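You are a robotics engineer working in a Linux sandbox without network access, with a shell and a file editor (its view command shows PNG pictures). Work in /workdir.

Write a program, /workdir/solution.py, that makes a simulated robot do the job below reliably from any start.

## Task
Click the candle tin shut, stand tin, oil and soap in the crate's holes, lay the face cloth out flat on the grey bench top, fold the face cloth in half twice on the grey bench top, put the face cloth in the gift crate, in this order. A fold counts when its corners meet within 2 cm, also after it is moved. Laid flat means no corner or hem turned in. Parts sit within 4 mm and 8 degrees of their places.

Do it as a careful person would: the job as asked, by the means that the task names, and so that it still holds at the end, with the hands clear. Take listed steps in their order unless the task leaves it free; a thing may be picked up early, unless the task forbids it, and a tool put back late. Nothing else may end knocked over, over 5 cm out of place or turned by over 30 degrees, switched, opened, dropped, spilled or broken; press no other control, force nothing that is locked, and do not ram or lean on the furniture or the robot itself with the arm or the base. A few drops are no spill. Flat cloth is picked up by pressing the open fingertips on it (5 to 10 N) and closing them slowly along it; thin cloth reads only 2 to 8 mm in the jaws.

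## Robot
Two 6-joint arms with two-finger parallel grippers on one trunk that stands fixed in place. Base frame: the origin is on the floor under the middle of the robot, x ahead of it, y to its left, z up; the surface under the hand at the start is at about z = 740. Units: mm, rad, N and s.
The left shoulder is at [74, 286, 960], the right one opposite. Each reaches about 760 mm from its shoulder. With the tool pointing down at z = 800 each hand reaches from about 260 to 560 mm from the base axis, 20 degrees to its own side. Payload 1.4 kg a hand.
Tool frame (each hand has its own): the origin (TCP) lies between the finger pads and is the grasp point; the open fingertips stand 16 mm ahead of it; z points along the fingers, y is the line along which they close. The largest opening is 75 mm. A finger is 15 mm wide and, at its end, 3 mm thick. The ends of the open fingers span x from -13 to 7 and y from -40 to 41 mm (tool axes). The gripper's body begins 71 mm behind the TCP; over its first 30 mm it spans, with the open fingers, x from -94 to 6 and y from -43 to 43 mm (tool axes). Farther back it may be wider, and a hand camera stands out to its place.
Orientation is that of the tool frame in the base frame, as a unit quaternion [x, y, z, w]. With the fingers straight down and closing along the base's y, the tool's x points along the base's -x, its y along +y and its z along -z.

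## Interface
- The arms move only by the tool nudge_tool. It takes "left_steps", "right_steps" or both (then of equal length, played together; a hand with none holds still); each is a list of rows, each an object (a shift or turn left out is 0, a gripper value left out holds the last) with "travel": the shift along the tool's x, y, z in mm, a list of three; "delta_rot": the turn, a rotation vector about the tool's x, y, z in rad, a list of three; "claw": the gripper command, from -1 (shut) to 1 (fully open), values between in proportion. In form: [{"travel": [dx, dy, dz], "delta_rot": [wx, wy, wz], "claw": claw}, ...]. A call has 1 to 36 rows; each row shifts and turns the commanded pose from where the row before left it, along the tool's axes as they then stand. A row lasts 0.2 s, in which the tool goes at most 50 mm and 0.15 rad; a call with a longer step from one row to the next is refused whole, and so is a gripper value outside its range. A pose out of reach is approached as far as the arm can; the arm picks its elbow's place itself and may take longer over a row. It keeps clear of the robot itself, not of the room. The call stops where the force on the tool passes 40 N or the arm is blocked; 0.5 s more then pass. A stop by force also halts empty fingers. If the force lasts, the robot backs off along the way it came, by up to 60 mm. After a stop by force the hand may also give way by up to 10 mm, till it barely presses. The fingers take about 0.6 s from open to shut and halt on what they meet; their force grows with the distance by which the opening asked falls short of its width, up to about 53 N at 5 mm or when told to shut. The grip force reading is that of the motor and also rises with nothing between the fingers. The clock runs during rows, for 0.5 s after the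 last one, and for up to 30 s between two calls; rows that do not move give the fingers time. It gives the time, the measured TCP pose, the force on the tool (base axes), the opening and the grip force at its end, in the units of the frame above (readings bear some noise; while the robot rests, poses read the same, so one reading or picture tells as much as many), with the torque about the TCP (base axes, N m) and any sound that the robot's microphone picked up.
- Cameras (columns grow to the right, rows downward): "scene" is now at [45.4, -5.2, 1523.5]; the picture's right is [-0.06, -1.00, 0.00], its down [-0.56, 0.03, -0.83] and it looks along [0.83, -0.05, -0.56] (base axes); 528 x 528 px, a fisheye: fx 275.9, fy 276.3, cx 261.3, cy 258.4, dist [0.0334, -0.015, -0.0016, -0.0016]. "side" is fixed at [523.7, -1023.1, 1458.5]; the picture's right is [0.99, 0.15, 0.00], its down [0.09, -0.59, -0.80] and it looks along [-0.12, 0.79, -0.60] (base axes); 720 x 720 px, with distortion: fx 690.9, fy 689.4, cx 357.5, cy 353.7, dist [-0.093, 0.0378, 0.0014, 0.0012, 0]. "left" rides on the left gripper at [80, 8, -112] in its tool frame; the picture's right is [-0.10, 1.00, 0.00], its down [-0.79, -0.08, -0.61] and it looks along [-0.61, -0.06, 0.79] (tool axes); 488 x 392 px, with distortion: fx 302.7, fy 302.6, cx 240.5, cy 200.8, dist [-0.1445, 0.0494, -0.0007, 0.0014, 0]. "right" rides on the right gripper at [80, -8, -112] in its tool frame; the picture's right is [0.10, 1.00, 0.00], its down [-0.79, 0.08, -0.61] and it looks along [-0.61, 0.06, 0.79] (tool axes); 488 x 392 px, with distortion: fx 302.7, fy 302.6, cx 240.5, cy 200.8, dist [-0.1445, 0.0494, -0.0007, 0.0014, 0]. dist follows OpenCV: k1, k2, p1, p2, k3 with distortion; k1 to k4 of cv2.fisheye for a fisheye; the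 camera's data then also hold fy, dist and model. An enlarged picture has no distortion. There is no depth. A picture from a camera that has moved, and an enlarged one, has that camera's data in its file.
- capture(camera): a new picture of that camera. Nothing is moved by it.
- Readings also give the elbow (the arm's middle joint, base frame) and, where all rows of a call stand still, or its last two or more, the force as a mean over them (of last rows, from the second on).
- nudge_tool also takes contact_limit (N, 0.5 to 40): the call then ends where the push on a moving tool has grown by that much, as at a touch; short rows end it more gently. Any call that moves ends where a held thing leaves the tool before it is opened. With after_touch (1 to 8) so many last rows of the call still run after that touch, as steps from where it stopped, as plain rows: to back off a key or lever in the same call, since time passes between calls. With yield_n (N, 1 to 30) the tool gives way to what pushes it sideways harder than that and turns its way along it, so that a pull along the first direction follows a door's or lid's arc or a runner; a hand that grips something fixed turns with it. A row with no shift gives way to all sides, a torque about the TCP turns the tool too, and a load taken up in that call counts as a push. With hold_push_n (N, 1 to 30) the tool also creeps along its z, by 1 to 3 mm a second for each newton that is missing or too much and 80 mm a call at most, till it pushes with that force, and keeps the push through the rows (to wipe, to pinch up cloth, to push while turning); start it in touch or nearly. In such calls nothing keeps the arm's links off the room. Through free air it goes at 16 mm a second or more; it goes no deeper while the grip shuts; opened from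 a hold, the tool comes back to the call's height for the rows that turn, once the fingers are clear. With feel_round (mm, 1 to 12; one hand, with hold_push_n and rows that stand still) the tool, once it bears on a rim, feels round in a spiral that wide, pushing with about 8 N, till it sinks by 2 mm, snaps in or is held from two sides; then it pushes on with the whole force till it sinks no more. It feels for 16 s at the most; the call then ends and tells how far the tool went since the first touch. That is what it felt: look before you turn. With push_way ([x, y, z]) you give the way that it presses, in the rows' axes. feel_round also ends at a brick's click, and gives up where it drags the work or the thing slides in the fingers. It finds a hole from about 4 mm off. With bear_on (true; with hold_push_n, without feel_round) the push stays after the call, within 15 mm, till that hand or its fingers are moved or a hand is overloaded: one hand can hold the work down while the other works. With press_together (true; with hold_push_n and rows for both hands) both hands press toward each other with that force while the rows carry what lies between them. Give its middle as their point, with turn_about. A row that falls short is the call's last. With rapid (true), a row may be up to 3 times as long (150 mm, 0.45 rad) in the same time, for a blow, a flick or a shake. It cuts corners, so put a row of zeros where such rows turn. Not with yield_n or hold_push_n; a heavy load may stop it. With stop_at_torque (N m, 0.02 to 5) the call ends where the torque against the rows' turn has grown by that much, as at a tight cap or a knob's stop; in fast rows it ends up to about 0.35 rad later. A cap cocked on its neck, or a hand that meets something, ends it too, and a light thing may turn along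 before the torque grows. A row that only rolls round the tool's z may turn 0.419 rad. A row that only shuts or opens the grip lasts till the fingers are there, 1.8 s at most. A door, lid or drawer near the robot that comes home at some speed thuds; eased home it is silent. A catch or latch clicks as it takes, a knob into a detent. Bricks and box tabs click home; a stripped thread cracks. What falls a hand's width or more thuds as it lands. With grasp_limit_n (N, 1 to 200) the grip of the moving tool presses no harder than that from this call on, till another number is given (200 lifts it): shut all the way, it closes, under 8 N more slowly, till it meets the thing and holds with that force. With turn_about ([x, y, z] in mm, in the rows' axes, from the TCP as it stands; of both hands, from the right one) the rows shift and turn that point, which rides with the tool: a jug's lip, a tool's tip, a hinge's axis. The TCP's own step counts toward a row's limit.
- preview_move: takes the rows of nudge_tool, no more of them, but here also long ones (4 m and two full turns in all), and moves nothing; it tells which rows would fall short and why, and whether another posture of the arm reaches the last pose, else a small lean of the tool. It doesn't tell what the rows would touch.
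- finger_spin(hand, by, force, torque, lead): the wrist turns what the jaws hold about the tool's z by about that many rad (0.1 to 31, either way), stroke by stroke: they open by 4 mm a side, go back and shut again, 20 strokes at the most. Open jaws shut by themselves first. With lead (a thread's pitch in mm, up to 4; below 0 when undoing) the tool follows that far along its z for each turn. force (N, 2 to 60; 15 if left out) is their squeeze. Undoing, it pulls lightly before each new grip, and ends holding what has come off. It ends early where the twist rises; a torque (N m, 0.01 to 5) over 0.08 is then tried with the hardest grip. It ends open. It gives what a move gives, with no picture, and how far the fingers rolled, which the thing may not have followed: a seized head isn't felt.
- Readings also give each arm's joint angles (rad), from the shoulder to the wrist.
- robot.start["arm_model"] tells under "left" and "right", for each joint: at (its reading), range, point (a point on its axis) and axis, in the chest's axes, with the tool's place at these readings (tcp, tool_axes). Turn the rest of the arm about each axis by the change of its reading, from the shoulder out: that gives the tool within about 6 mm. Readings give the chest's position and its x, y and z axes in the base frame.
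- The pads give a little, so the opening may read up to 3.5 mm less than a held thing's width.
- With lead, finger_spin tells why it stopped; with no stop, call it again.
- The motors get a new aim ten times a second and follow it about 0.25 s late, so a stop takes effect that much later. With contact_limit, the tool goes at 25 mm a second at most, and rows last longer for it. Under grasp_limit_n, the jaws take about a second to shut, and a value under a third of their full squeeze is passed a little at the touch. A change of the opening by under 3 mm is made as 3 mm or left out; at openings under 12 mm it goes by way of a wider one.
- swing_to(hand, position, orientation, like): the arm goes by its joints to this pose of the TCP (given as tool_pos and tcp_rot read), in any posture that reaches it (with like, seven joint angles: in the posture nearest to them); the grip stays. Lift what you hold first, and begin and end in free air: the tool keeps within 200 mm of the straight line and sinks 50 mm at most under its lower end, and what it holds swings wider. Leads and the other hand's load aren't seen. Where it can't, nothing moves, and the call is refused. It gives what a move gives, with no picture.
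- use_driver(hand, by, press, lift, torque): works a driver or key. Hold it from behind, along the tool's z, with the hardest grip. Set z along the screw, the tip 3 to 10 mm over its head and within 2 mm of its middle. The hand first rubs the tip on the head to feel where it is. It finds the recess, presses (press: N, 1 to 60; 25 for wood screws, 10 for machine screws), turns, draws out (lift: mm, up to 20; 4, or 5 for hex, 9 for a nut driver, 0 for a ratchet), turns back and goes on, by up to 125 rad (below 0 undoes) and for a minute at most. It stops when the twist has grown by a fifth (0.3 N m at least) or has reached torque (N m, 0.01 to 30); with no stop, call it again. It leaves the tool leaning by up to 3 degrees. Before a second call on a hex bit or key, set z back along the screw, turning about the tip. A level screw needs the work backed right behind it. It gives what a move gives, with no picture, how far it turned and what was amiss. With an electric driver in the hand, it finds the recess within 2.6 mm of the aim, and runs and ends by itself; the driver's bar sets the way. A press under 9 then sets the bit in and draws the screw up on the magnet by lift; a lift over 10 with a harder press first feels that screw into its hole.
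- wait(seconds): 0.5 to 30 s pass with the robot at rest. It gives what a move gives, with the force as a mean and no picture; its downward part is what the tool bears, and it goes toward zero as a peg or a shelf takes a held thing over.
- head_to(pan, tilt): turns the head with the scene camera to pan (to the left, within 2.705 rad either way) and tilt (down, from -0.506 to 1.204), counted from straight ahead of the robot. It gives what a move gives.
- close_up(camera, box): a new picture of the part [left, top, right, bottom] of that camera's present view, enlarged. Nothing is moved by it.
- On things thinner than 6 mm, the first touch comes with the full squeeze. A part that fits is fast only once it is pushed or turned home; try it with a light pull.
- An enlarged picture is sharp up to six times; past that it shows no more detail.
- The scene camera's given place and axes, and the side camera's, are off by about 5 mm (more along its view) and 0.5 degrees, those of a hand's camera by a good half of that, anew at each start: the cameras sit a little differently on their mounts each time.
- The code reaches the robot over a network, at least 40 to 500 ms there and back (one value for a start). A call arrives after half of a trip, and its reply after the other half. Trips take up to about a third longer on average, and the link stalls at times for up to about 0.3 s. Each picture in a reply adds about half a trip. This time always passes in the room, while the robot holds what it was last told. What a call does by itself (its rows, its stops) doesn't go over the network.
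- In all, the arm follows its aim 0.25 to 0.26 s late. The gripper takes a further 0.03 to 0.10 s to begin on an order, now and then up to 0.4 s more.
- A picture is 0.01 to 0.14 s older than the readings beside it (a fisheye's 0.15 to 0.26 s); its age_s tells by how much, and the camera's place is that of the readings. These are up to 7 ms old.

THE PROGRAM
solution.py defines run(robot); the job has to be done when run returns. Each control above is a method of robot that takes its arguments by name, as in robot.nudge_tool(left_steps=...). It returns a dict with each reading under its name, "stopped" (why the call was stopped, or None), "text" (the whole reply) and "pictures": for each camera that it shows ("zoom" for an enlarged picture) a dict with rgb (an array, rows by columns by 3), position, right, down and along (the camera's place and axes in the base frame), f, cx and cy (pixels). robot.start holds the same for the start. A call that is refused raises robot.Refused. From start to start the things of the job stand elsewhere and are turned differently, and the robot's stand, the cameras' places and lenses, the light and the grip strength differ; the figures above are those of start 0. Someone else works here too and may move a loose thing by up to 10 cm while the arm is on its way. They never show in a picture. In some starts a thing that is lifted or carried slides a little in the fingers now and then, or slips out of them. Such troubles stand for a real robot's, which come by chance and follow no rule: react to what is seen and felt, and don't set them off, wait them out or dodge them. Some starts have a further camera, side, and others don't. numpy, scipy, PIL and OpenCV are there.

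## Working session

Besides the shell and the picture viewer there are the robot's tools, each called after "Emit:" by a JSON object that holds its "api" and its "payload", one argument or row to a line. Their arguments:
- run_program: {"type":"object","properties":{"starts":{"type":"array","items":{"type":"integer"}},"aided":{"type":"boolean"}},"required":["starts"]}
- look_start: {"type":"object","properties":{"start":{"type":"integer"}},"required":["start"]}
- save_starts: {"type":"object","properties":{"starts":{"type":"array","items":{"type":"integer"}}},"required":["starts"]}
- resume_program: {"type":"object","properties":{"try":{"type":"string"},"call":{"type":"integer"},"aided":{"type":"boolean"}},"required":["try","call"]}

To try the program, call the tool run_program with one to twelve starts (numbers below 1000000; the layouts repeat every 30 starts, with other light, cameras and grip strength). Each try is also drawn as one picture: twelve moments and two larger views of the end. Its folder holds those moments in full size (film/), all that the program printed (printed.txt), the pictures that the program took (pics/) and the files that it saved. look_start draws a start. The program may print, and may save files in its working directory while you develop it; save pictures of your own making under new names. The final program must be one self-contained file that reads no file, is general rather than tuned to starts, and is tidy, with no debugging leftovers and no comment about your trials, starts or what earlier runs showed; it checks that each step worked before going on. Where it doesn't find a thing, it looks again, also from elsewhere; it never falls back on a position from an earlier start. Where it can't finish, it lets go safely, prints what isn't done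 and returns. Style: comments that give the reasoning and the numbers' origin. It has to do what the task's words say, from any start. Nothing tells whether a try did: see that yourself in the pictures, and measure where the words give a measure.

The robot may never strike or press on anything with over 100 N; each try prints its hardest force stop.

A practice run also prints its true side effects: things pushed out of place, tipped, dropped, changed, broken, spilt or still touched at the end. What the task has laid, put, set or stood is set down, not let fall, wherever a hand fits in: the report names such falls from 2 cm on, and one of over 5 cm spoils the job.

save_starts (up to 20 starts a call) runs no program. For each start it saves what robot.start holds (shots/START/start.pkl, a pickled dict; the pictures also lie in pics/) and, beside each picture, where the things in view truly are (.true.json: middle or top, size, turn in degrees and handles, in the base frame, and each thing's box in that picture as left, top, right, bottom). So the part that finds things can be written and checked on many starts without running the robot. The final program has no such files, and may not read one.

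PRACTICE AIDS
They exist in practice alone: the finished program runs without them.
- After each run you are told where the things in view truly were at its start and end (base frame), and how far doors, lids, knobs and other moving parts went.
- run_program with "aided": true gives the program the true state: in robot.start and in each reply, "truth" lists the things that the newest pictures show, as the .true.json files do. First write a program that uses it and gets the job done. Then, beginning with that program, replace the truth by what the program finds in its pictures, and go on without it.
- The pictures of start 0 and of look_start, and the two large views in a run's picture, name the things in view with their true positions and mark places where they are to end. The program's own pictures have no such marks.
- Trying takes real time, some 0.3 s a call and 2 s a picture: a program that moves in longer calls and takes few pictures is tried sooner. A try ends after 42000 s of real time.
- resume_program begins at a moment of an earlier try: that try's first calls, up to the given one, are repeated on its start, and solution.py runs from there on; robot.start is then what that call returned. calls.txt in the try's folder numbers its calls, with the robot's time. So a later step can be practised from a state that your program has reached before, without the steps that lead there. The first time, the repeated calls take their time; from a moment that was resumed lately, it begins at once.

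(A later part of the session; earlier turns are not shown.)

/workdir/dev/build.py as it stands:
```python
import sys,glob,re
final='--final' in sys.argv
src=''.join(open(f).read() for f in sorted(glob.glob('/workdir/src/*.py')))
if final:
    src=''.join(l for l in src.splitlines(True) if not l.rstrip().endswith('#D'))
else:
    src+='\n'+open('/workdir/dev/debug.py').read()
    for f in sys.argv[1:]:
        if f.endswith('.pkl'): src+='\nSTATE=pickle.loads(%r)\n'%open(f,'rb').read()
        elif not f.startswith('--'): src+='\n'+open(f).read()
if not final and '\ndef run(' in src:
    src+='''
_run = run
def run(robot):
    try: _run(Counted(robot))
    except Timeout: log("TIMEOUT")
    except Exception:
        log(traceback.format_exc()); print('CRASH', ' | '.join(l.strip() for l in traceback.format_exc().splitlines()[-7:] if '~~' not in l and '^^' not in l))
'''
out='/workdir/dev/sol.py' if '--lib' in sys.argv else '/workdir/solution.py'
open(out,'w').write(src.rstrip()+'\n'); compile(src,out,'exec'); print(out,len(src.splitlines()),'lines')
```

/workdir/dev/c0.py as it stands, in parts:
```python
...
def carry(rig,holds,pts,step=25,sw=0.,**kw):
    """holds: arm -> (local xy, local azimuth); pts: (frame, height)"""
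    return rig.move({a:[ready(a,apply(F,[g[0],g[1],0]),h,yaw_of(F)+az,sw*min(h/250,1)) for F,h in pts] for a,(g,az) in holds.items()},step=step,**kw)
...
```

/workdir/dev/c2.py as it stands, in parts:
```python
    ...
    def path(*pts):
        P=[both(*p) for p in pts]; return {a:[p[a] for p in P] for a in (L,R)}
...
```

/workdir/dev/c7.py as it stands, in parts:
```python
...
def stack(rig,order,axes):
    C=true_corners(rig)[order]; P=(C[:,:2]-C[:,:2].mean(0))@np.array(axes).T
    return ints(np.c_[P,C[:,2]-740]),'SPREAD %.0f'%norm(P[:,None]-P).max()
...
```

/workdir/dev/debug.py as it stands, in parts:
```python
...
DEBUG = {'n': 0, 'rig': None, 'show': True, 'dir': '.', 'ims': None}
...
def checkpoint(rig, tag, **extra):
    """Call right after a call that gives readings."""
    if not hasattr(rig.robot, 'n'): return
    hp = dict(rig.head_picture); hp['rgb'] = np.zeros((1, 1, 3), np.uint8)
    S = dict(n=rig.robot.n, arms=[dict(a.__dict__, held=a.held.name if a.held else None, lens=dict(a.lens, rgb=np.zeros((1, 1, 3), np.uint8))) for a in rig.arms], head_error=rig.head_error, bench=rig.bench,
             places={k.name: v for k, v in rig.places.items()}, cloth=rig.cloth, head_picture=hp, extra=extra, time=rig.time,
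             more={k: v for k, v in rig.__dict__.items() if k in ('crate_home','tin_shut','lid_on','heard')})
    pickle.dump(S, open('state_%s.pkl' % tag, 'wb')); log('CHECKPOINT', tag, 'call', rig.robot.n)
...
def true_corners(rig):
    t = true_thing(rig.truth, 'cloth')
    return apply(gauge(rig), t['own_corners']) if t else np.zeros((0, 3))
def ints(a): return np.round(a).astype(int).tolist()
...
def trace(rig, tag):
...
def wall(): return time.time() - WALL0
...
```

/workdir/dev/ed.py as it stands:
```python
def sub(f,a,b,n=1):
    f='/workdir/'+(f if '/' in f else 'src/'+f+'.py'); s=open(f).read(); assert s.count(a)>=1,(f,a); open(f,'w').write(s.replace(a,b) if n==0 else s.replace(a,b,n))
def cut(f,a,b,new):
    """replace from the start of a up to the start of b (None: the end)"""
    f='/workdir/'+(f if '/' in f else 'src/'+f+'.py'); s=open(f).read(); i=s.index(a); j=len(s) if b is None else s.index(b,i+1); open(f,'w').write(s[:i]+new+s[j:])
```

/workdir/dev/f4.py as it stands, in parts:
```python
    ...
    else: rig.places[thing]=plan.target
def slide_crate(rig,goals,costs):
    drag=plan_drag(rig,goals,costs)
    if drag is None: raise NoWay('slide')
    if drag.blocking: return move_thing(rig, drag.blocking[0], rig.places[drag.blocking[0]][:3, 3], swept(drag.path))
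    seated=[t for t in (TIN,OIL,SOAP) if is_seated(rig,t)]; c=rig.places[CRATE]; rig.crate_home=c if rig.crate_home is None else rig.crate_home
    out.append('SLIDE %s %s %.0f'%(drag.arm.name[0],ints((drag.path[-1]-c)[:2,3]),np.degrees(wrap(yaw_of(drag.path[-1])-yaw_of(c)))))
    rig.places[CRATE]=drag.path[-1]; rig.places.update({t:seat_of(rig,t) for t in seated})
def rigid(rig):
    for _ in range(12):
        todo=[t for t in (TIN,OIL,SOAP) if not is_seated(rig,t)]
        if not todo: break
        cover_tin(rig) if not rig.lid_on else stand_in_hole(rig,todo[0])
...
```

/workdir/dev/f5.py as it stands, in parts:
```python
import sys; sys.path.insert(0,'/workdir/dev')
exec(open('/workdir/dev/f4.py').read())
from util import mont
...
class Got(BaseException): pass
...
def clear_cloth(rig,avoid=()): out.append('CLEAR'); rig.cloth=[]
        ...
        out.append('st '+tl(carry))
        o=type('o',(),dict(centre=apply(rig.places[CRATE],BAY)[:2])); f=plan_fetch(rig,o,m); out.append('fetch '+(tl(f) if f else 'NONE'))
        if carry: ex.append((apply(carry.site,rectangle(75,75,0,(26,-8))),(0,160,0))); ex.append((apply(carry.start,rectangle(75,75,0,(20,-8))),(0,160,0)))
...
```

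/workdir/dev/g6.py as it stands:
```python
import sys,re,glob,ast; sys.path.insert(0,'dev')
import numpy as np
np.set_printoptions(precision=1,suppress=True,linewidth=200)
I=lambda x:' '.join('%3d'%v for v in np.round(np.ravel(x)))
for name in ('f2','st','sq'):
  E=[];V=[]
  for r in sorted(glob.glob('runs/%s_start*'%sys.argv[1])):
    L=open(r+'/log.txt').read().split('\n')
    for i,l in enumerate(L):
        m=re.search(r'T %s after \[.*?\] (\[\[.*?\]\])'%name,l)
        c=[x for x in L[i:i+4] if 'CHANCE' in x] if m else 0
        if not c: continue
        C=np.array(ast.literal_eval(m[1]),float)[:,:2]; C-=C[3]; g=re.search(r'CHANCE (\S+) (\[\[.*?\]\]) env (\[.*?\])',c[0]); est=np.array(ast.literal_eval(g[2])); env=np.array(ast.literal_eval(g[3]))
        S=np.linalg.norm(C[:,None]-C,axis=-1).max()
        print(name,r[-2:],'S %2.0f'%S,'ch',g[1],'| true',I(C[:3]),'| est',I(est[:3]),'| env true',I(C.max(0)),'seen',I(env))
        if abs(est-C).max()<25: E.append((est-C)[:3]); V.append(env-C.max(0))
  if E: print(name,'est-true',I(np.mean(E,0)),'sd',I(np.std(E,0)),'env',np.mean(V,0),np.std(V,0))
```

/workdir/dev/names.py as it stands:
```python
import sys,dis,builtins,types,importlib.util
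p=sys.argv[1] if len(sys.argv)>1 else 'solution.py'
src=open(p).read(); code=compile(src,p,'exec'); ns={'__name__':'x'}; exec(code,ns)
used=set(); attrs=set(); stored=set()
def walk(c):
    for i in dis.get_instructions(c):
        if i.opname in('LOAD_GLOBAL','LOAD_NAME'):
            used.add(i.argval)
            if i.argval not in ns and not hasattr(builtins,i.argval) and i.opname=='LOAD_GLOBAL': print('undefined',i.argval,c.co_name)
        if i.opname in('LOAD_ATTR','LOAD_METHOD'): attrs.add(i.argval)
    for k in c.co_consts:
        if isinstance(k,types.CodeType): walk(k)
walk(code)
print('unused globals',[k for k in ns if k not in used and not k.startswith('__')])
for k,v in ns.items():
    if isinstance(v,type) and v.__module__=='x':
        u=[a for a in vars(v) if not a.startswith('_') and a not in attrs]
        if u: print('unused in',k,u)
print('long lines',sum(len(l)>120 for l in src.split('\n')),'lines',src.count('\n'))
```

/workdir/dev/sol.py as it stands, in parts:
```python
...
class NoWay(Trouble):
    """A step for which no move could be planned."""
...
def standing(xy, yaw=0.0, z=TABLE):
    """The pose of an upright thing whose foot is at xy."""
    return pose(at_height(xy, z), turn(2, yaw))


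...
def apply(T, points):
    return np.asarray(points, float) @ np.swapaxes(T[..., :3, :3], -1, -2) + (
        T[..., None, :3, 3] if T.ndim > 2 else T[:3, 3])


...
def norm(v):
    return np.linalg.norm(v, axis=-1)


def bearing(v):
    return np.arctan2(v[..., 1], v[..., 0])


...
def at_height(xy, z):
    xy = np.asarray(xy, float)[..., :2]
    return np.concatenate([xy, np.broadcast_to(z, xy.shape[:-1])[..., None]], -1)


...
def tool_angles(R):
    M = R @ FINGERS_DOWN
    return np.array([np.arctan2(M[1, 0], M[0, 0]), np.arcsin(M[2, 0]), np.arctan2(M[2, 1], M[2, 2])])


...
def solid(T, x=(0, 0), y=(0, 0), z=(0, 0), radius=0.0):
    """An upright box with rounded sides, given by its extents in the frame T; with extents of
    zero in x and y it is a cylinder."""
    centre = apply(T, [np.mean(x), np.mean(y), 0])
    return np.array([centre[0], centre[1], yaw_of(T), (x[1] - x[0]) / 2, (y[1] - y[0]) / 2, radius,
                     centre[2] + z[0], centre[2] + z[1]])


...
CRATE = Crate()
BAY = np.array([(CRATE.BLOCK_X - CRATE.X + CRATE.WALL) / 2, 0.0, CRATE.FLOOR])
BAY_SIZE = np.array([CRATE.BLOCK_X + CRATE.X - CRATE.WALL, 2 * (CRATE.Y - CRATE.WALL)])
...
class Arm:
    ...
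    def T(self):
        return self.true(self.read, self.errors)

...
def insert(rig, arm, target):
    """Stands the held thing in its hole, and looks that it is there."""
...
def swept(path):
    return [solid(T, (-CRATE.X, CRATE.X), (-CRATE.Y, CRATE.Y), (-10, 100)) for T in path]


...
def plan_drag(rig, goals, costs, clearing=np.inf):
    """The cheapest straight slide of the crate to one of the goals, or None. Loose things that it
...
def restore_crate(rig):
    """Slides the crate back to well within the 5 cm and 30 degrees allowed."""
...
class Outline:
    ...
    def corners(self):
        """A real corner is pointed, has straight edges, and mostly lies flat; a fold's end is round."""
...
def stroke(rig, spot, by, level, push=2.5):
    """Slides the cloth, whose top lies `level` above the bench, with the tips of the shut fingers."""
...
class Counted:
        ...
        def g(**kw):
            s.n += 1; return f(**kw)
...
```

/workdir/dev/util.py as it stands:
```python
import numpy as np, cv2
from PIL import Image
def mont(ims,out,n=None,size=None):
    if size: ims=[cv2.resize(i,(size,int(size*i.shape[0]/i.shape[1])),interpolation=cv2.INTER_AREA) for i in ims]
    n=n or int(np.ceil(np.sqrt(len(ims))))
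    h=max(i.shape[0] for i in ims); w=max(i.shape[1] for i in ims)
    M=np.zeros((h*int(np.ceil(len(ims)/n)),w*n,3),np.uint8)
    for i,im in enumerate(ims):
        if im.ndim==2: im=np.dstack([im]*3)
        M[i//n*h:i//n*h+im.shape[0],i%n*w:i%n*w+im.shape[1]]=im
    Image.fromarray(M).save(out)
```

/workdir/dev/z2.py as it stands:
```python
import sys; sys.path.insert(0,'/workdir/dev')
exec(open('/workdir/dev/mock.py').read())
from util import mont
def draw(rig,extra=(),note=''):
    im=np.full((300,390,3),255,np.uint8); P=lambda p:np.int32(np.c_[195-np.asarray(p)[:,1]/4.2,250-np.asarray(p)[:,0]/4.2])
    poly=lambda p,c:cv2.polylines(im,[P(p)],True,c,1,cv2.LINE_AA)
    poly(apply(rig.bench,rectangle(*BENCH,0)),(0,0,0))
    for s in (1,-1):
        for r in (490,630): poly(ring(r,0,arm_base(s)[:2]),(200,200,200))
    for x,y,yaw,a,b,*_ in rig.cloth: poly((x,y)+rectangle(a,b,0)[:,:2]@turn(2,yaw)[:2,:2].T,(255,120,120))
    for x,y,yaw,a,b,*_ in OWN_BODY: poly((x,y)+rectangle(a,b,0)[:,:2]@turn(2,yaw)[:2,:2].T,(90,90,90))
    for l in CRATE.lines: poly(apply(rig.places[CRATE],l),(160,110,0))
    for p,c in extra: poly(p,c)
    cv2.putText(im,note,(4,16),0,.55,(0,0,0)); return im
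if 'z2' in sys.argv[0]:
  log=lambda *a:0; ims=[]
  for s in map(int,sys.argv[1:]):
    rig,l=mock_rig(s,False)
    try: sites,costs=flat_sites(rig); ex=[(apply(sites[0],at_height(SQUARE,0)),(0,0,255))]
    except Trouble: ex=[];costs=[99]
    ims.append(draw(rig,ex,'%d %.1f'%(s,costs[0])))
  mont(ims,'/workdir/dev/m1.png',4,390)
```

```bash
cd /workdir; cat > /tmp/e23.py <<'E'
import sys; sys.path.insert(0,'/workdir/dev')
from ed import *
sub('dev/f4.py','''def slide_crate(rig,goals,costs):
    drag=plan_drag(rig,goals,costs)
    if drag is None: raise NoWay('slide')
''','''def slide_crate(rig,goals,costs,clearing=np.inf):
    drag=plan_drag(rig,goals,costs,clearing)
    if drag is None: raise NoWay('slide')
    if drag.cloth_met: return clear_cloth(rig,swept(drag.path))
''')
sub('dev/f5.py',"rigid(rig); out=[o for o in out if 'SLIDE' in o]+['max tilt %d'%max(int(re.search(r' [lr](\\d+)/',o)[1]) for o in out if 'SLIDE' not in o)]","rigid(rig); out=[o for o in out if 'SLIDE' in o or 'CLEAR' in o]+['max tilt %d'%max(int(re.search(r' [lr](\\d+)/',o)[1]) for o in out if 'SLIDE' not in o and 'CLEAR' not in o)]")
sub('dev/f5.py',"        o=type('o',(),dict(centre=","""        mv=carry.site@inv(carry.start); ax=stack.axes@mv[:2,:2].T; top=apply(mv,at_height(stack.corners[3],0))[:2]; cr=rig.places[CRATE]; tw=abs(ax[0]@cr[:2,:2])@BAY_SIZE/2-ax[0]@(top-apply(cr,BAY)[:2])
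        def tr(goals,*a,**k): raise Got(goals)
        rig.travel=tr
        try: stroke(rig,top-30*ax[0]-44*ax[1],(tw+2)*ax[0],32)
        except Got as g: out.append('sq %.0f %s'%(tw,' '.join('%s%.0f'%(a.name[0],np.degrees(tool_angles(T[:3,:3]))[1]) for a,T in list(g.args[0].items())[:1])))
        except Trouble: out.append('sq NONE')
        if rig.crate_home is not None:
            rig.cloth=[solid(standing(top+tw*ax[0]-78*ax.sum(0),bearing(ax[0])),(-85,85),(-85,85),(0,16))]; c0=rig.places[CRATE]; pl=dict(rig.places); n=len(out)
            try: restore_crate(rig)
            except Trouble: out.append('NO RESTORE')
            out[n:]=['back '+','.join(o[6:] for o in out[n:])]; rig.places=pl
        o=type('o',(),dict(centre=""")
E
python3 /tmp/e23.py; python3 dev/build.py --lib; (python3 dev/f5.py "range(15)" > /tmp/f5a.out 2>&1 &); python3 dev/f5.py "range(15,30)" > /tmp/f5b.out 2>&1; sleep 20; cat /tmp/f5a.out /tmp/f5b.out | cut -c1-330
```

```text
/workdir/dev/sol.py 2993 lines
0 SLIDE r [-131, -16] -1 | max tilt 24 | room 1.1 | flat [482, 77] -2 1.1 | f1 drag 105 l90/0 r90/0 0.00 | f2 l90/14 0.10 | st r90/14 0.11 | sq 27 r-0 | back r [131, 16] 1 | fetch r0/29 0.46 7 s
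1 SLIDE r [-48, 29] -34 | max tilt 24 | room 1.4 | flat [482, 77] -2 1.1 | f1 drag 105 l90/0 r90/0 0.00 | f2 l90/14 0.10 | st r90/0 0.29 | sq 27 r-0 | back r [54, -13] 36 | fetch r90/29 0.28 7 s
2 max tilt 24 | room 4.2 | SLIDE r [-86, -88] 9 | flat [401, 138] -4 0.8 | f1 drag 0 l90/0 r90/14 0.10 | f2 l90/0 0.00 | st r90/29 0.33 | sq 27 r-0 | back r [86, 88] -9 | fetch r90/29 0.30 9 s
3 max tilt 0 | room 0.4 | flat [408, 91] -6 0.2 | f1 drag 30 l90/0 r90/0 0.00 | f2 l90/0 0.00 | st r90/14 0.14 | sq 27 r-0 | fetch r-90/14 0.27 8 s
4 max tilt 24 | room 0.5 | flat [432, 59] -1 0.5 | f1 drag 55 l90/0 r90/0 0.00 | f2 l90/14 0.10 | st r90/14 0.18 | sq 27 r-0 | fetch r180/14 0.18 6 s
5 max tilt 0 | room 0.2 | flat [404, 75] -8 0.2 | f1 drag 25 l90/0 r90/0 0.00 | f2 l90/14 0.10 | st r90/29 0.21 | sq 27 r23 | fetch r-90/14 0.25 6 s
6 max tilt 24 | room 0.2 | flat [404, 75] -8 0.2 | f1 drag 25 l90/0 r90/0 0.00 | f2 l90/14 0.10 | st r90/14 0.15 | sq 27 r-0 | fetch r0/0 0.14 6 s
7 max tilt 24 | room 0.2 | flat [404, 75] -8 0.2 | f1 drag 25 l90/0 r90/0 0.00 | f2 l90/14 0.10 | st r90/14 0.11 | sq 29 r-0 | fetch r-90/0 0.29 6 s
8 max tilt 31 | room inf | SLIDE r [-57, -117] -24 | flat [409, 190] 16 2.4 | f1 drag 26 l-90/14 r90/0 0.47 | f2 l90/0 0.00 | st r90/40 0.34 | sq 29 r40 | back r [57, 117] 24 | fetch r-90/29 0.40 7 s
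9 SLIDE r [-158, 28] 36 | max tilt 31 | room 1.1 | flat [482, 77] -2 1.1 | f1 drag 105 l90/0 r90/0 0.00 | f2 l90/14 0.10 | st r90/14 0.13 | sq 29 r-0 | back r [153, -27] -35 | fetch r0/29 0.37 7 s
10 max tilt 0 | room 0.4 | flat [404, 75] -8 0.2 | f1 drag 25 l90/0 r90/0 0.00 | f2 l90/14 0.10 | st r90/14 0.20 | sq 27 r23 | fetch r90/0 0.27 6 s
11 SLIDE r [-81, 5] -2 | max tilt 31 | room 0.5 | flat [432, 59] -1 0.5 | f1 drag 55 l90/0 r90/0 0.00 | f2 l90/14 0.10 | st r90/14 0.12 | sq 27 r-0 | back r [81, -5] 2 | fetch r-90/0 0.30 8 s
12 max tilt 17 | room inf | SLIDE r [-133, -41] -22 | flat [509, 184] 4 2.6 | f1 drag 130 l90/0 r90/29 0.20 | f2 l90/0 0.00 | st r90/29 0.32 | sq 27 r11 | back r [133, 41] 22 | fetch r-90/40 0.63 6 s
13 max tilt 24 | room 7.2 | SLIDE r [-77, -58] 30 | flat [482, 77] -2 1.1 | f1 drag 105 l90/0 r90/0 0.00 | f2 l90/14 0.10 | st r90/14 0.18 | sq 27 r-0 | back r [77, 58] -30 | fetch r90/29 0.29 6 s
14 SLIDE r [-43, -7] 0 | max tilt 24 | room 0.2 | flat [404, 75] -8 0.2 | f1 drag 25 l90/0 r90/0 0.00 | f2 l90/14 0.10 | st r90/14 0.13 | sq 29 r-0 | back r [43, 7] -0 | fetch r-90/0 0.23 9 s
15 max tilt 31 | room 1.2 | flat [414, 70] -8 0.2 | f1 drag 35 l90/0 r90/0 0.00 | f2 l90/14 0.10 | st r90/14 0.34 | sq 27 r-0 | fetch r90/14 0.23 6 s
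16 max tilt 31 | room 0.4 | flat [404, 75] -8 0.2 | f1 drag 25 l90/0 r90/0 0.00 | f2 l90/14 0.10 | st r90/14 0.15 | sq 29 r-0 | fetch r-90/0 0.28 6 s
17 max tilt 17 | room 4.9 | SLIDE r [-92, 9] 3 | flat [432, 59] -1 0.5 | f1 drag 55 l90/0 r90/0 0.00 | f2 l90/14 0.10 | st r90/14 0.13 | sq 27 r-0 | back r [83, -8] -3 | fetch r-90/14 0.25 9 s
18 max tilt 53 | room inf | SLIDE l [-94, -131] 11 | flat [409, 190] 16 2.5 | f1 drag 26 l-90/0 r90/29 0.36 | f2 l90/0 0.00 | SLIDE r [-37, 37] -0 | st r90/29 0.47 | sq 27 r40 | back l [130, 94] -10 | fetch l90/40 0.36 11 s
19 max tilt 53 | room inf | CLEAR | SLIDE l [-217, 222] -2 | flat [522, 173] -40 3.4 | f1 drag 65 l90/29 r90/14 0.30 | f2 l90/29 0.20 | st l90/0 0.02 | sq 27 l-0 | back l [217, -222] 2 | fetch l90/0 0.20 5 s
20 max tilt 9 | room 2.5 | flat [432, 59] -1 0.5 | f1 drag 55 l90/0 r90/0 0.00 | f2 l90/14 0.10 | st r90/29 0.24 | sq 27 r23 | fetch r-90/29 0.33 6 s
21 max tilt 9 | room 5.7 | SLIDE r [-92, 44] 1 | flat [482, 77] -2 1.1 | f1 drag 105 l90/0 r90/0 0.00 | f2 l90/14 0.10 | st r90/14 0.15 | sq 27 r23 | back r [92, -44] -1 | fetch r-90/29 0.35 6 s
22 SLIDE r [-57, 20] 2 | max tilt 24 | room 0.2 | flat [414, 70] -8 0.2 | f1 drag 35 l90/0 r90/0 0.00 | f2 l90/14 0.10 | st r90/14 0.13 | sq 29 r-0 | back r [57, -20] -2 | fetch r-90/0 0.24 8 s
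23 max tilt 24 | room 3.3 | SLIDE r [-60, 12] 1 | flat [432, 59] -1 0.5 | f1 drag 55 l90/0 r90/0 0.00 | f2 l90/14 0.10 | st r90/14 0.16 | sq 27 r-0 | back r [60, -12] -1 | fetch r180/0 0.33 8 s
24 SLIDE l [-244, 167] -4 | max tilt 31 | room inf | SLIDE r [148, -285] 46 | SLIDE r [-36, -40] -24 | flat [419, 167] 11 2.2 | f1 drag 39 l90/0 r90/29 0.20 | f2 l90/0 0.00 | st r90/29 0.29 | sq 27 r-0 | back r [132, 158] -18 | fetch r90/29 0.37 11 s
25 SLIDE r [-102, 7] -25 | max tilt 24 | room 1.1 | flat [482, 77] -2 1.1 | f1 drag 105 l90/0 r90/0 0.00 | f2 l90/14 0.10 | st r90/14 0.13 | sq 27 r-0 | back r [102, -7] 25 | fetch r90/29 0.40 7 s
26 max tilt 24 | room 7.8 | SLIDE r [-146, -26] 2 | flat [482, 77] -2 1.1 | f1 drag 105 l90/0 r90/0 0.00 | f2 l90/14 0.10 | st r90/14 0.13 | sq 27 r-0 | back r [142, 26] -2 | fetch r-90/40 0.32 6 s
27 SLIDE l [-260, 276] 7 | max tilt 31 | room inf | SLIDE l [165, -380] -6 | SLIDE r [-44, -61] 31 | flat [407, 159] 13 1.7 | f1 drag 27 l-90/0 r90/29 0.20 | f2 l90/0 0.00 | st r90/29 0.29 | sq 27 r-0 | back r [139, 165] -32 | fetch r90/29 0.35 11 s
28 max tilt 0 | room 0.3 | flat [406, 83] 3 0.2 | f1 drag 28 l90/0 r90/0 0.00 | f2 l90/14 0.10 | st r90/14 0.17 | sq 27 r-0 | fetch r0/0 0.16 6 s
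29 SLIDE r [-81, 5] -2 | max tilt 24 | room 0.2 | flat [414, 70] -8 0.2 | f1 drag 35 l90/0 r90/0 0.00 | f2 l90/14 0.10 | st r90/14 0.11 | sq 27 r-0 | back r [81, -5] 2 | fetch r0/0 0.28 8 s
```

```bash
cd /workdir; sed -n 1,16p dev/debug.py | cut -c1-220; sed -n 28,44p dev/debug.py | cut -c1-260; cat dev/build.py | cut -c1-200
```

```text
# ---- development only
import os, pickle, time, traceback
np.set_printoptions(precision=1, suppress=True, linewidth=190)
DEBUG = {'n': 0, 'rig': None, 'show': True, 'dir': '.', 'ims': None}
def now():
    return DEBUG['rig'].time if DEBUG['rig'] is not None else 0.0
def log(*a):
    line = '%6.1f ' % now() + ' '.join('%.2f' % x if isinstance(x, (float, np.floating)) else str(x) for x in a)
    if DEBUG['rig'] is None: print(line)
    else: open('log.txt', 'a').write(line + '\n')
def save_image(im, name):
    DEBUG['n'] += 1
    if DEBUG['ims'] is not None: DEBUG['ims'].append(im); return
    os.makedirs(DEBUG['dir'] + '/dbg', exist_ok=True)
    cv2.imwrite('%s/dbg/%03d_%s.jpg' % (DEBUG['dir'], DEBUG['n'], name.replace(' ', '_')), im[..., ::-1], [cv2.IMWRITE_JPEG_QUALITY, 90])
STATE = None
class Counted:
    def __init__(s, r): s._r = r; s.start = r.start; s.Refused = r.Refused; s.n = STATE['n'] if STATE else 0
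    def __getattr__(s, k):
        f = getattr(s._r, k)
        def g(**kw):
            s.n += 1; return f(**kw)
        return g
def all_things(): return {t.name: t for t in (CRATE, LID, OPEN_TIN, TIN, OIL, SOAP)}
def checkpoint(rig, tag, **extra):
    """Call right after a call that gives readings."""
    if not hasattr(rig.robot, 'n'): return
    hp = dict(rig.head_picture); hp['rgb'] = np.zeros((1, 1, 3), np.uint8)
    S = dict(n=rig.robot.n, arms=[dict(a.__dict__, held=a.held.name if a.held else None, lens=dict(a.lens, rgb=np.zeros((1, 1, 3), np.uint8))) for a in rig.arms], head_error=rig.head_error, bench=rig.bench,
             places={k.name: v for k, v in rig.places.items()}, cloth=rig.cloth, head_picture=hp, extra=extra, time=rig.time,
             more={k: v for k, v in rig.__dict__.items() if k in ('crate_home','tin_shut','lid_on','heard')})
    pickle.dump(S, open('state_%s.pkl' % tag, 'wb')); log('CHECKPOINT', tag, 'call', rig.robot.n)
import sys,glob,re
final='--final' in sys.argv
src=''.join(open(f).read() for f in sorted(glob.glob('/workdir/src/*.py')))
if final:
    src=''.join(l for l in src.splitlines(True) if not l.rstrip().endswith('#D'))
else:
    src+='\n'+open('/workdir/dev/debug.py').read()
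    for f in sys.argv[1:]:
        if f.endswith('.pkl'): src+='\nSTATE=pickle.loads(%r)\n'%open(f,'rb').read()
        elif not f.startswith('--'): src+='\n'+open(f).read()
if not final and '\ndef run(' in src:
    src+='''
_run = run
def run(robot):
    try: _run(Counted(robot))
    except Timeout: log("TIMEOUT")
    except Exception:
        log(traceback.format_exc()); print('CRASH', ' | '.join(l.strip() for l in traceback.format_exc().splitlines()[-7:] if '~~' not in l and '^^' not in l))
'''
out='/workdir/dev/sol.py' if '--lib' in sys.argv else '/workdir/solution.py'
open(out,'w').write(src.rstrip()+'\n'); compile(src,out,'exec'); print(out,len(src.splitlines()),'lines')
```

```bash
cd /workdir; grep -n "class Timeout" -A6 dev/debug.py | cut -c1-200; cat > dev/a2.py <<'E'
def mark(rig,tag,**kw):
    DEBUG['marks']=DEBUG.get('marks',0)+1; checkpoint(rig,'%s%d'%(tag,DEBUG['marks']),idx=DEBUG.get('idx'),**kw)
def wrapped(name,after):
    f=globals()[name]
    def g(rig,*a):
        r=f(rig,*a); after(rig,r); return r
    globals()[name]=g
def seen1(rig,corners):
    ia,ib,ic,id_=DEBUG['idx']; C=true_corners(rig)
    if len(C): log('SEEN1',ints(corners-C[[ic,ib,ia,id_],:2]))
    mark(rig,'half',corners=corners)
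wrapped('survey',lambda rig,r:mark(rig,'cal')); wrapped('fill_crate',lambda rig,r:(mark(rig,'filled'),log('FILLED',wall())))
wrapped('lay_flat',lambda rig,r:mark(rig,'flat')); wrapped('fold_once',seen1); wrapped('fold_again',lambda rig,r:mark(rig,'quarter',stack=tuple(r[0])))
wrapped('stow',lambda rig,r:mark(rig,'stowed',stack=tuple(r))); wrapped('make_room',lambda rig,r:(DEBUG.pop('frame',0),log('CYCLE',wall())))
_fo=fold_once
def fold_once(rig,o):
    try: return _fo(rig,o)
    finally: trace(rig,'after')
_pack=pack_cloth
def pack_cloth(rig):
    try:
        while True:
            _pack(rig); C=true_corners(rig)[:,:2]; log('ACCEPTED',norm(C[:,None]-C).max() if len(C) else -1,wall())
            if wall()>4800: break
    except Timeout: log('TIMEOUT')
    DEBUG['wall']+=1500
DEBUG['wall']=7200; DEBUG['side']=1
_log=log
def log(*a):
    _log(*a)
    if a[0]=='trouble' and isinstance(a[1],str):
        DEBUG['bugs']=DEBUG.get('bugs',0)+1
        if DEBUG['bugs']>=3: DEBUG['wall']=0
E
python3 dev/build.py dev/a2.py; grep -n "def budget" -B3 -A3 dev/debug.py | cut -c1-200; grep -n "def gauge" -A6 dev/debug.py | cut -c1-200;  grep -n "def true_corners" -A4 dev/debug.py | cut -c1-200; python3 dev/names.py 2>&1 | tail -8 | cut -c1-200
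```

```text
113:class Timeout(BaseException): pass
114-def budget():
115-    if wall() > DEBUG.get('wall', 1e9): raise Timeout()
116-def log_carry(c):
117-    log('carry', [(a.name, np.degrees(tool_angles(h.R))[:2].round().tolist()) for a, h in c.holds.items()], fmt(c.start), '->', fmt(c.site), c.cost, 'rows', len(c.frames))
118-
119-def rewatch(rig, stack, k, gap):
/workdir/solution.py 3027 lines
111-WALL0 = time.time()
112-def wall(): return time.time() - WALL0
113-class Timeout(BaseException): pass
114:def budget():
115-    if wall() > DEBUG.get('wall', 1e9): raise Timeout()
116-def log_carry(c):
117-    log('carry', [(a.name, np.degrees(tool_angles(h.R))[:2].round().tolist()) for a, h in c.holds.items()], fmt(c.start), '->', fmt(c.site), c.cost, 'rows', len(c.frames))
61:def gauge(rig):
62-    if 'tc' not in DEBUG: DEBUG['tc'] = STATE['extra'].get('tc') if STATE else true_thing(rig.start.get('truth'), 'crate')
63-    tc = true_thing(rig.truth, 'crate') or DEBUG['tc']
64-    return rig.places[CRATE] @ inv(standing(tc['centre'], np.radians(tc['yaw']))) if tc else np.eye(4)
65-def true_corners(rig):
66-    t = true_thing(rig.truth, 'cloth')
67-    return apply(gauge(rig), t['own_corners']) if t else np.zeros((0, 3))
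65:def true_corners(rig):
66-    t = true_thing(rig.truth, 'cloth')
67-    return apply(gauge(rig), t['own_corners']) if t else np.zeros((0, 3))
68-def ints(a): return np.round(a).astype(int).tolist()
69-def save_view(rig, v, name, **kw):
unused globals ['restore', 'side_shot', 'variant']
long lines 59 lines 3027
```

```bash
cd /workdir; rm -rf /tmp/src_batchC; cp -r src /tmp/src_batchC
```

```text
(no output)
```

Emit:
{"api": "run_program", "payload": {
  "starts": [300,301,304,307,309,311,317,318,319,321,326,327],
  "aided": true
}}

```text
start 300: the program ran to its end; ended at 1039 s after 483 calls; force stops 0; side effects: none; picture: runs/042_start300/film.png
truly, at the start (base frame, mm): gift crate middle [620.0, -352.0, 760.0], turned 7.0 degrees; copper candle tin middle [496.0, -80.0, 765.0], turned -51.0 degrees; bath oil bottle middle [429.0, -222.0, 778.0], turned 119.0 degrees; soap cube middle [397.0, -542.0, 757.0], turned -177.0 degrees; copper tin lid middle [398.0, -325.0, 746.0], turned -107.0 degrees; face cloth middle [575.0, 29.0, 762.0], its own corners [[608.0, 85.0, 743.0], [513.0, 42.0, 743.0], [528.0, -123.0, 743.0], [637.0, 88.0, 743.0]], 32% lying open; grey bench top top [573.0, -50.0, 740.0], turned -90.0 degrees; gift crate top [583.0, -357.0, 745.0], turned 7.0 degrees
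truly, at the end (base frame, mm): gift crate middle [616.0, -353.0, 760.0], turned 8.0 degrees; copper candle tin middle [706.0, -280.0, 770.0], turned -88.0 degrees; bath oil bottle middle [715.0, -345.0, 783.0], turned 127.0 degrees; soap cube middle [723.0, -404.0, 762.0], turned -172.0 degrees; copper tin lid middle [706.0, -280.0, 791.0], turned -145.0 degrees; face cloth middle [581.0, -384.0, 760.0], its own corners [[664.0, -440.0, 759.0], [657.0, -441.0, 749.0], [660.0, -432.0, 773.0], [659.0, -441.0, 763.0]], 24% lying open; grey bench top top [573.0, -50.0, 740.0], turned -90.0 degrees; gift crate top [579.0, -358.0, 745.0], turned 8.0 degrees

start 301: the program ran to its end; ended at 1179 s after 480 calls; force stops 3, the hardest at 40 N; side effects: none; picture: runs/042_start301/film.png
truly, at the start (base frame, mm): gift crate middle [603.0, -375.0, 760.0], turned -71.0 degrees; copper candle tin middle [524.0, -90.0, 765.0], turned 126.0 degrees; bath oil bottle middle [429.0, -218.0, 778.0], turned 2.0 degrees; soap cube middle [383.0, -313.0, 757.0], turned 5.0 degrees; copper tin lid middle [356.0, -503.0, 746.0], turned 28.0 degrees; face cloth middle [483.0, 20.0, 765.0], its own corners [[533.0, 71.0, 743.0], [440.0, 38.0, 743.0], [418.0, -116.0, 743.0], [583.0, 64.0, 745.0]], 28% lying open; grey bench top top [573.0, 0.0, 740.0], turned -90.0 degrees; gift crate top [590.0, -339.0, 745.0], turned -71.0 degrees
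truly, at the end (base frame, mm): gift crate middle [602.0, -383.0, 760.0], turned -73.0 degrees; copper candle tin middle [688.0, -459.0, 770.0], turned 125.0 degrees; bath oil bottle middle [624.0, -479.0, 783.0], turned 109.0 degrees; soap cube middle [568.0, -497.0, 762.0], turned -73.0 degrees; copper tin lid middle [688.0, -459.0, 791.0], turned -5.0 degrees; face cloth middle [483.0, 112.0, 754.0], its own corners [[442.0, 68.0, 771.0], [427.0, 290.0, 743.0], [450.0, -1.0, 774.0], [497.0, 38.0, 743.0]], 38% lying open; grey bench top top [573.0, 0.0, 740.0], turned -90.0 degrees; gift crate top [590.0, -346.0, 745.0], turned -73.0 degrees

start 304: the program ran to its end; ended at 1099 s after 479 calls; force stops 0; side effects: none; picture: runs/042_start304/film.png
truly, at the start (base frame, mm): gift crate middle [537.0, -336.0, 760.0], turned -97.0 degrees; copper candle tin middle [308.0, -586.0, 765.0], turned -40.0 degrees; bath oil bottle middle [423.0, -564.0, 778.0], turned -118.0 degrees; soap cube middle [344.0, -510.0, 757.0], turned -4.0 degrees; copper tin lid middle [323.0, -432.0, 746.0], turned -112.0 degrees; face cloth middle [376.0, -90.0, 765.0], its own corners [[400.0, -16.0, 743.0], [336.0, -95.0, 743.0], [390.0, -234.0, 743.0], [442.0, -8.0, 743.0]], 28% lying open; grey bench top top [523.0, -150.0, 740.0], turned -90.0 degrees; gift crate top [542.0, -298.0, 745.0], turned -97.0 degrees
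truly, at the end (base frame, mm): gift crate middle [535.0, -335.0, 760.0], turned -97.0 degrees; copper candle tin middle [584.0, -439.0, 770.0], turned -90.0 degrees; bath oil bottle middle [517.0, -431.0, 783.0], turned 115.0 degrees; soap cube middle [458.0, -425.0, 762.0], turned -96.0 degrees; copper tin lid middle [584.0, -439.0, 791.0], turned -164.0 degrees; face cloth middle [397.0, 89.0, 745.0], its own corners [[502.0, 253.0, 743.0], [553.0, -41.0, 743.0], [259.0, -57.0, 744.0], [295.0, 228.0, 770.0]], 86% lying open; grey bench top top [523.0, -150.0, 740.0], turned -90.0 degrees; gift crate top [539.0, -297.0, 745.0], turned -97.0 degrees

start 307: the program ran to its end; ended at 1138 s after 449 calls; force stops 0; side effects: none; picture: runs/042_start307/film.png
truly, at the start (base frame, mm): gift crate middle [533.0, -356.0, 760.0], turned 69.0 degrees; copper candle tin middle [323.0, -200.0, 765.0], turned 147.0 degrees; bath oil bottle middle [333.0, -486.0, 778.0], turned -28.0 degrees; soap cube middle [255.0, -48.0, 757.0], turned 169.0 degrees; copper tin lid middle [304.0, -363.0, 746.0], turned 137.0 degrees; face cloth middle [451.0, 33.0, 763.0], its own corners [[473.0, 97.0, 743.0], [397.0, 36.0, 743.0], [422.0, -125.0, 743.0], [535.0, 110.0, 743.0]], 31% lying open; grey bench top top [473.0, -50.0, 740.0], turned -90.0 degrees; gift crate top [520.0, -392.0, 745.0], turned 69.0 degrees
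truly, at the end (base frame, mm): gift crate middle [537.0, -356.0, 760.0], turned 68.0 degrees; copper candle tin middle [517.0, -242.0, 770.0], turned 79.0 degrees; bath oil bottle middle [580.0, -268.0, 783.0], turned 86.0 degrees; soap cube middle [635.0, -290.0, 762.0], turned 68.0 degrees; copper tin lid middle [517.0, -242.0, 791.0], turned 76.0 degrees; face cloth middle [458.0, 74.0, 748.0], its own corners [[543.0, 206.0, 749.0], [536.0, 219.0, 743.0], [516.0, -78.0, 746.0], [467.0, -64.0, 776.0]], 49% lying open; grey bench top top [473.0, -50.0, 740.0], turned -90.0 degrees; gift crate top [523.0, -391.0, 745.0], turned 68.0 degrees

start 309: the program ran to its end; ended at 383 s after 272 calls; force stops 0; side effects: none; picture: runs/042_start309/film.png
truly, at the start (base frame, mm): gift crate middle [667.0, -478.0, 760.0], turned 14.0 degrees; copper candle tin middle [499.0, -182.0, 765.0], turned 173.0 degrees; bath oil bottle middle [448.0, -291.0, 778.0], turned 99.0 degrees; soap cube middle [396.0, -607.0, 757.0], turned 128.0 degrees; copper tin lid middle [452.0, -394.0, 746.0], turned -86.0 degrees; face cloth middle [468.0, -96.0, 767.0], its own corners [[525.0, -54.0, 743.0], [424.0, -73.0, 743.0], [396.0, -228.0, 743.0], [542.0, -62.0, 743.0]], 25% lying open; grey bench top top [573.0, -150.0, 740.0], turned -90.0 degrees; gift crate top [630.0, -487.0, 745.0], turned 14.0 degrees
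truly, at the end (base frame, mm): gift crate middle [650.0, -466.0, 760.0], turned 11.0 degrees; copper candle tin middle [735.0, -388.0, 770.0], turned 135.0 degrees; bath oil bottle middle [416.0, -261.0, 754.0], turned -30.0 degrees; soap cube middle [396.0, -607.0, 757.0], turned 128.0 degrees; copper tin lid middle [735.0, -388.0, 791.0], turned -24.0 degrees; face cloth middle [489.0, 96.0, 753.0], its own corners [[663.0, 77.0, 743.0], [442.0, 21.0, 748.0], [346.0, 176.0, 745.0], [507.0, 77.0, 744.0]], 41% lying open; grey bench top top [573.0, -150.0, 740.0], turned -90.0 degrees; gift crate top [613.0, -474.0, 745.0], turned 11.0 degrees
Stopped, as no hand can move the oil. Not done: shutting the tin and standing tin, oil and soap in the crate; laying the cloth flat, folding it twice and putting it in the crate

start 311: the program ran to its end; ended at 1204 s after 501 calls; force stops 0; side effects: none; picture: runs/042_start311/film.png
truly, at the start (base frame, mm): gift crate middle [565.0, -396.0, 760.0], turned 24.0 degrees; copper candle tin middle [472.0, -114.0, 765.0], turned 95.0 degrees; bath oil bottle middle [405.0, -594.0, 778.0], turned 8.0 degrees; soap cube middle [331.0, -286.0, 757.0], turned -14.0 degrees; copper tin lid middle [341.0, -445.0, 746.0], turned -96.0 degrees; face cloth middle [472.0, 6.0, 766.0], its own corners [[500.0, 67.0, 747.0], [419.0, 6.0, 743.0], [455.0, -99.0, 809.0], [526.0, 77.0, 743.0]], 26% lying open; grey bench top top [523.0, -100.0, 740.0], turned -90.0 degrees; gift crate top [530.0, -411.0, 745.0], turned 24.0 degrees
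truly, at the end (base frame, mm): gift crate middle [560.0, -393.0, 760.0], turned 25.0 degrees; copper candle tin middle [622.0, -298.0, 770.0], turned -21.0 degrees; bath oil bottle middle [651.0, -358.0, 783.0], turned -1.0 degrees; soap cube middle [677.0, -412.0, 762.0], turned 26.0 degrees; copper tin lid middle [622.0, -298.0, 791.0], turned 68.0 degrees; face cloth middle [401.0, 69.0, 747.0], its own corners [[559.0, 62.0, 743.0], [338.0, -126.0, 753.0], [485.0, 30.0, 743.0], [373.0, 283.0, 753.0]], 61% lying open; grey bench top top [523.0, -100.0, 740.0], turned -90.0 degrees; gift crate top [525.0, -409.0, 745.0], turned 25.0 degrees

start 317: the program ran to its end; ended at 1268 s after 504 calls; force stops 0; side effects: none; picture: runs/042_start317/film.png
truly, at the start (base frame, mm): gift crate middle [605.0, -410.0, 760.0], turned 138.0 degrees; copper candle tin middle [352.0, -255.0, 765.0], turned -81.0 degrees; bath oil bottle middle [379.0, -411.0, 778.0], turned 160.0 degrees; soap cube middle [386.0, -539.0, 757.0], turned 121.0 degrees; copper tin lid middle [304.0, -355.0, 746.0], turned -66.0 degrees; face cloth middle [478.0, -40.0, 764.0], its own corners [[515.0, 13.0, 745.0], [422.0, -25.0, 743.0], [427.0, -191.0, 743.0], [546.0, 17.0, 743.0]], 31% lying open; gift crate top [633.0, -436.0, 745.0], turned 138.0 degrees
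truly, at the end (base frame, mm): gift crate middle [603.0, -412.0, 760.0], turned 138.0 degrees; copper candle tin middle [489.0, -391.0, 770.0], turned 11.0 degrees; bath oil bottle middle [536.0, -342.0, 783.0], turned -107.0 degrees; soap cube middle [575.0, -298.0, 762.0], turned 48.0 degrees; copper tin lid middle [489.0, -391.0, 791.0], turned -15.0 degrees; face cloth middle [627.0, -451.0, 761.0], its own corners [[620.0, -548.0, 757.0], [631.0, -545.0, 753.0], [623.0, -546.0, 748.0], [635.0, -549.0, 764.0]], 25% lying open; grey bench top top [523.0, -50.0, 740.0], turned -90.0 degrees; gift crate top [631.0, -438.0, 745.0], turned 138.0 degrees

start 318: the program ran to its end; ended at 1239 s after 532 calls; force stops 0; side effects: none; picture: runs/042_start318/film.png
truly, at the start (base frame, mm): gift crate middle [679.0, 15.0, 760.0], turned -157.0 degrees; copper candle tin middle [366.0, -64.0, 765.0], turned -40.0 degrees; bath oil bottle middle [419.0, 43.0, 778.0], turned -92.0 degrees; soap cube middle [741.0, -258.0, 757.0], turned 72.0 degrees; copper tin lid middle [535.0, -175.0, 746.0], turned 51.0 degrees; face cloth middle [328.0, 147.0, 765.0], its own corners [[283.0, 209.0, 743.0], [301.0, 110.0, 743.0], [450.0, 58.0, 743.0], [292.0, 223.0, 743.0]], 28% lying open; grey bench top top [441.0, 158.0, 740.0], turned -45.0 degrees; gift crate top [714.0, 30.0, 745.0], turned -157.0 degrees
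truly, at the end (base frame, mm): gift crate middle [689.0, -47.0, 760.0], turned -143.0 degrees; copper candle tin middle [648.0, -153.0, 770.0], turned 0.0 degrees; bath oil bottle middle [607.0, -101.0, 783.0], turned -132.0 degrees; soap cube middle [572.0, -53.0, 762.0], turned -143.0 degrees; copper tin lid middle [648.0, -153.0, 791.0], turned 180.0 degrees; face cloth middle [457.0, 130.0, 744.0], its own corners [[455.0, 337.0, 745.0], [265.0, 107.0, 745.0], [431.0, -67.0, 758.0], [653.0, 116.0, 743.0]], 90% lying open; grey bench top top [441.0, 158.0, 740.0], turned -45.0 degrees; gift crate top [720.0, -25.0, 745.0], turned -143.0 degrees
Stopped, as the cloth would not lie flat. Not done: laying the cloth flat, folding it twice and putting it in the crate
Not done: sliding the crate back to its place

start 319: the program ran to its end; ended at 1144 s after 366 calls; force stops 0; side effects: none; picture: runs/042_start319/film.png
truly, at the start (base frame, mm): gift crate middle [550.0, 306.0, 760.0], turned -58.0 degrees; copper candle tin middle [436.0, 107.0, 765.0], turned 51.0 degrees; bath oil bottle middle [603.0, 27.0, 778.0], turned 21.0 degrees; soap cube middle [677.0, 76.0, 757.0], turned -157.0 degrees; copper tin lid middle [297.0, 261.0, 746.0], turned -59.0 degrees; face cloth middle [358.0, 343.0, 769.0], its own corners [[316.0, 403.0, 743.0], [331.0, 306.0, 743.0], [468.0, 240.0, 746.0], [380.0, 445.0, 743.0]], 24% lying open; grey bench top top [405.0, 405.0, 740.0], turned -45.0 degrees; gift crate top [530.0, 338.0, 745.0], turned -58.0 degrees
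truly, at the end (base frame, mm): gift crate middle [547.0, 306.0, 760.0], turned -58.0 degrees; copper candle tin middle [650.0, 254.0, 770.0], turned 39.0 degrees; bath oil bottle middle [594.0, 218.0, 783.0], turned -37.0 degrees; soap cube middle [542.0, 187.0, 762.0], turned 122.0 degrees; copper tin lid middle [650.0, 254.0, 791.0], turned 65.0 degrees; face cloth middle [357.0, 343.0, 769.0], its own corners [[316.0, 403.0, 743.0], [331.0, 306.0, 743.0], [465.0, 238.0, 746.0], [379.0, 446.0, 743.0]], 24% lying open; gift crate top [527.0, 338.0, 745.0], turned -58.0 degrees
Stopped, as there is no room on the bench for the cloth within both hands' reach. Not done: laying the cloth flat, folding it twice and putting it in the crate

start 321: the program ran to its end; ended at 889 s after 409 calls; force stops 0; side effects: none; picture: runs/042_start321/film.png
truly, at the start (base frame, mm): gift crate middle [603.0, -408.0, 760.0], turned 171.0 degrees; copper candle tin middle [376.0, -200.0, 765.0], turned -94.0 degrees; bath oil bottle middle [371.0, -401.0, 778.0], turned -58.0 degrees; soap cube middle [348.0, -471.0, 757.0], turned 63.0 degrees; copper tin lid middle [379.0, -551.0, 746.0], turned 34.0 degrees; face cloth middle [527.0, 16.0, 765.0], its own corners [[554.0, 78.0, 743.0], [475.0, 19.0, 743.0], [495.0, -139.0, 743.0], [571.0, 83.0, 743.0]], 29% lying open; grey bench top top [573.0, -50.0, 740.0], turned -90.0 degrees; gift crate top [640.0, -414.0, 745.0], turned 171.0 degrees
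truly, at the end (base frame, mm): gift crate middle [600.0, -406.0, 760.0], turned 171.0 degrees; copper candle tin middle [495.0, -450.0, 770.0], turned -61.0 degrees; bath oil bottle middle [505.0, -384.0, 783.0], turned -174.0 degrees; soap cube middle [515.0, -325.0, 762.0], turned -9.0 degrees; copper tin lid middle [495.0, -450.0, 791.0], turned 70.0 degrees; face cloth middle [640.0, -429.0, 758.0], its own corners [[700.0, -510.0, 748.0], [693.0, -513.0, 753.0], [696.0, -515.0, 760.0], [698.0, -507.0, 768.0]], 25% lying open; grey bench top top [573.0, -50.0, 740.0], turned -90.0 degrees; gift crate top [638.0, -412.0, 745.0], turned 171.0 degrees

start 326: the program ran to its end; ended at 1196 s after 477 calls; force stops 0; side effects: none; picture: runs/042_start326/film.png
truly, at the start (base frame, mm): gift crate middle [654.0, -382.0, 760.0], turned 142.0 degrees; copper candle tin middle [362.0, -231.0, 765.0], turned -80.0 degrees; bath oil bottle middle [347.0, -389.0, 778.0], turned -41.0 degrees; soap cube middle [433.0, -541.0, 757.0], turned 32.0 degrees; copper tin lid middle [393.0, -317.0, 746.0], turned -112.0 degrees; face cloth middle [537.0, 37.0, 765.0], its own corners [[573.0, 93.0, 743.0], [487.0, 39.0, 743.0], [497.0, -115.0, 743.0], [585.0, 98.0, 743.0]], 29% lying open; grey bench top top [573.0, -50.0, 740.0], turned -90.0 degrees; gift crate top [685.0, -405.0, 745.0], turned 142.0 degrees
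truly, at the end (base frame, mm): gift crate middle [645.0, -384.0, 760.0], turned 143.0 degrees; copper candle tin middle [530.0, -373.0, 770.0], turned -69.0 degrees; bath oil bottle middle [572.0, -320.0, 783.0], turned -79.0 degrees; soap cube middle [607.0, -273.0, 762.0], turned -37.0 degrees; copper tin lid middle [530.0, -373.0, 791.0], turned -103.0 degrees; face cloth middle [505.0, 38.0, 747.0], its own corners [[643.0, 177.0, 752.0], [468.0, 66.0, 743.0], [328.0, -67.0, 749.0], [618.0, -102.0, 749.0]], 75% lying open; grey bench top top [573.0, -50.0, 740.0], turned -90.0 degrees; gift crate top [676.0, -407.0, 745.0], turned 143.0 degrees

start 327: the program ran to its end; ended at 1051 s after 482 calls; force stops 0; side effects: none; picture: runs/042_start327/film.png
truly, at the start (base frame, mm): gift crate middle [733.0, -42.0, 760.0], turned -77.0 degrees; copper candle tin middle [435.0, -60.0, 765.0], turned -83.0 degrees; bath oil bottle middle [648.0, -258.0, 778.0], turned 58.0 degrees; soap cube middle [520.0, -269.0, 757.0], turned -59.0 degrees; copper tin lid middle [493.0, -181.0, 746.0], turned -40.0 degrees; face cloth middle [444.0, 121.0, 765.0], its own corners [[424.0, 187.0, 745.0], [409.0, 89.0, 743.0], [531.0, -12.0, 743.0], [428.0, 198.0, 743.0]], 29% lying open; grey bench top top [511.0, 87.0, 740.0], turned -45.0 degrees; gift crate top [724.0, -5.0, 745.0], turned -77.0 degrees
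truly, at the end (base frame, mm): gift crate middle [731.0, -50.0, 760.0], turned -80.0 degrees; copper candle tin middle [809.0, -135.0, 770.0], turned -157.0 degrees; bath oil bottle middle [742.0, -147.0, 783.0], turned 82.0 degrees; soap cube middle [684.0, -158.0, 762.0], turned 10.0 degrees; copper tin lid middle [809.0, -135.0, 791.0], turned 94.0 degrees; face cloth middle [738.0, -12.0, 763.0], its own corners [[797.0, 58.0, 748.0], [798.0, 58.0, 754.0], [806.0, 60.0, 758.0], [789.0, 65.0, 774.0]], 22% lying open; grey bench top top [511.0, 87.0, 740.0], turned -45.0 degrees; gift crate top [724.0, -13.0, 745.0], turned -80.0 degrees
```

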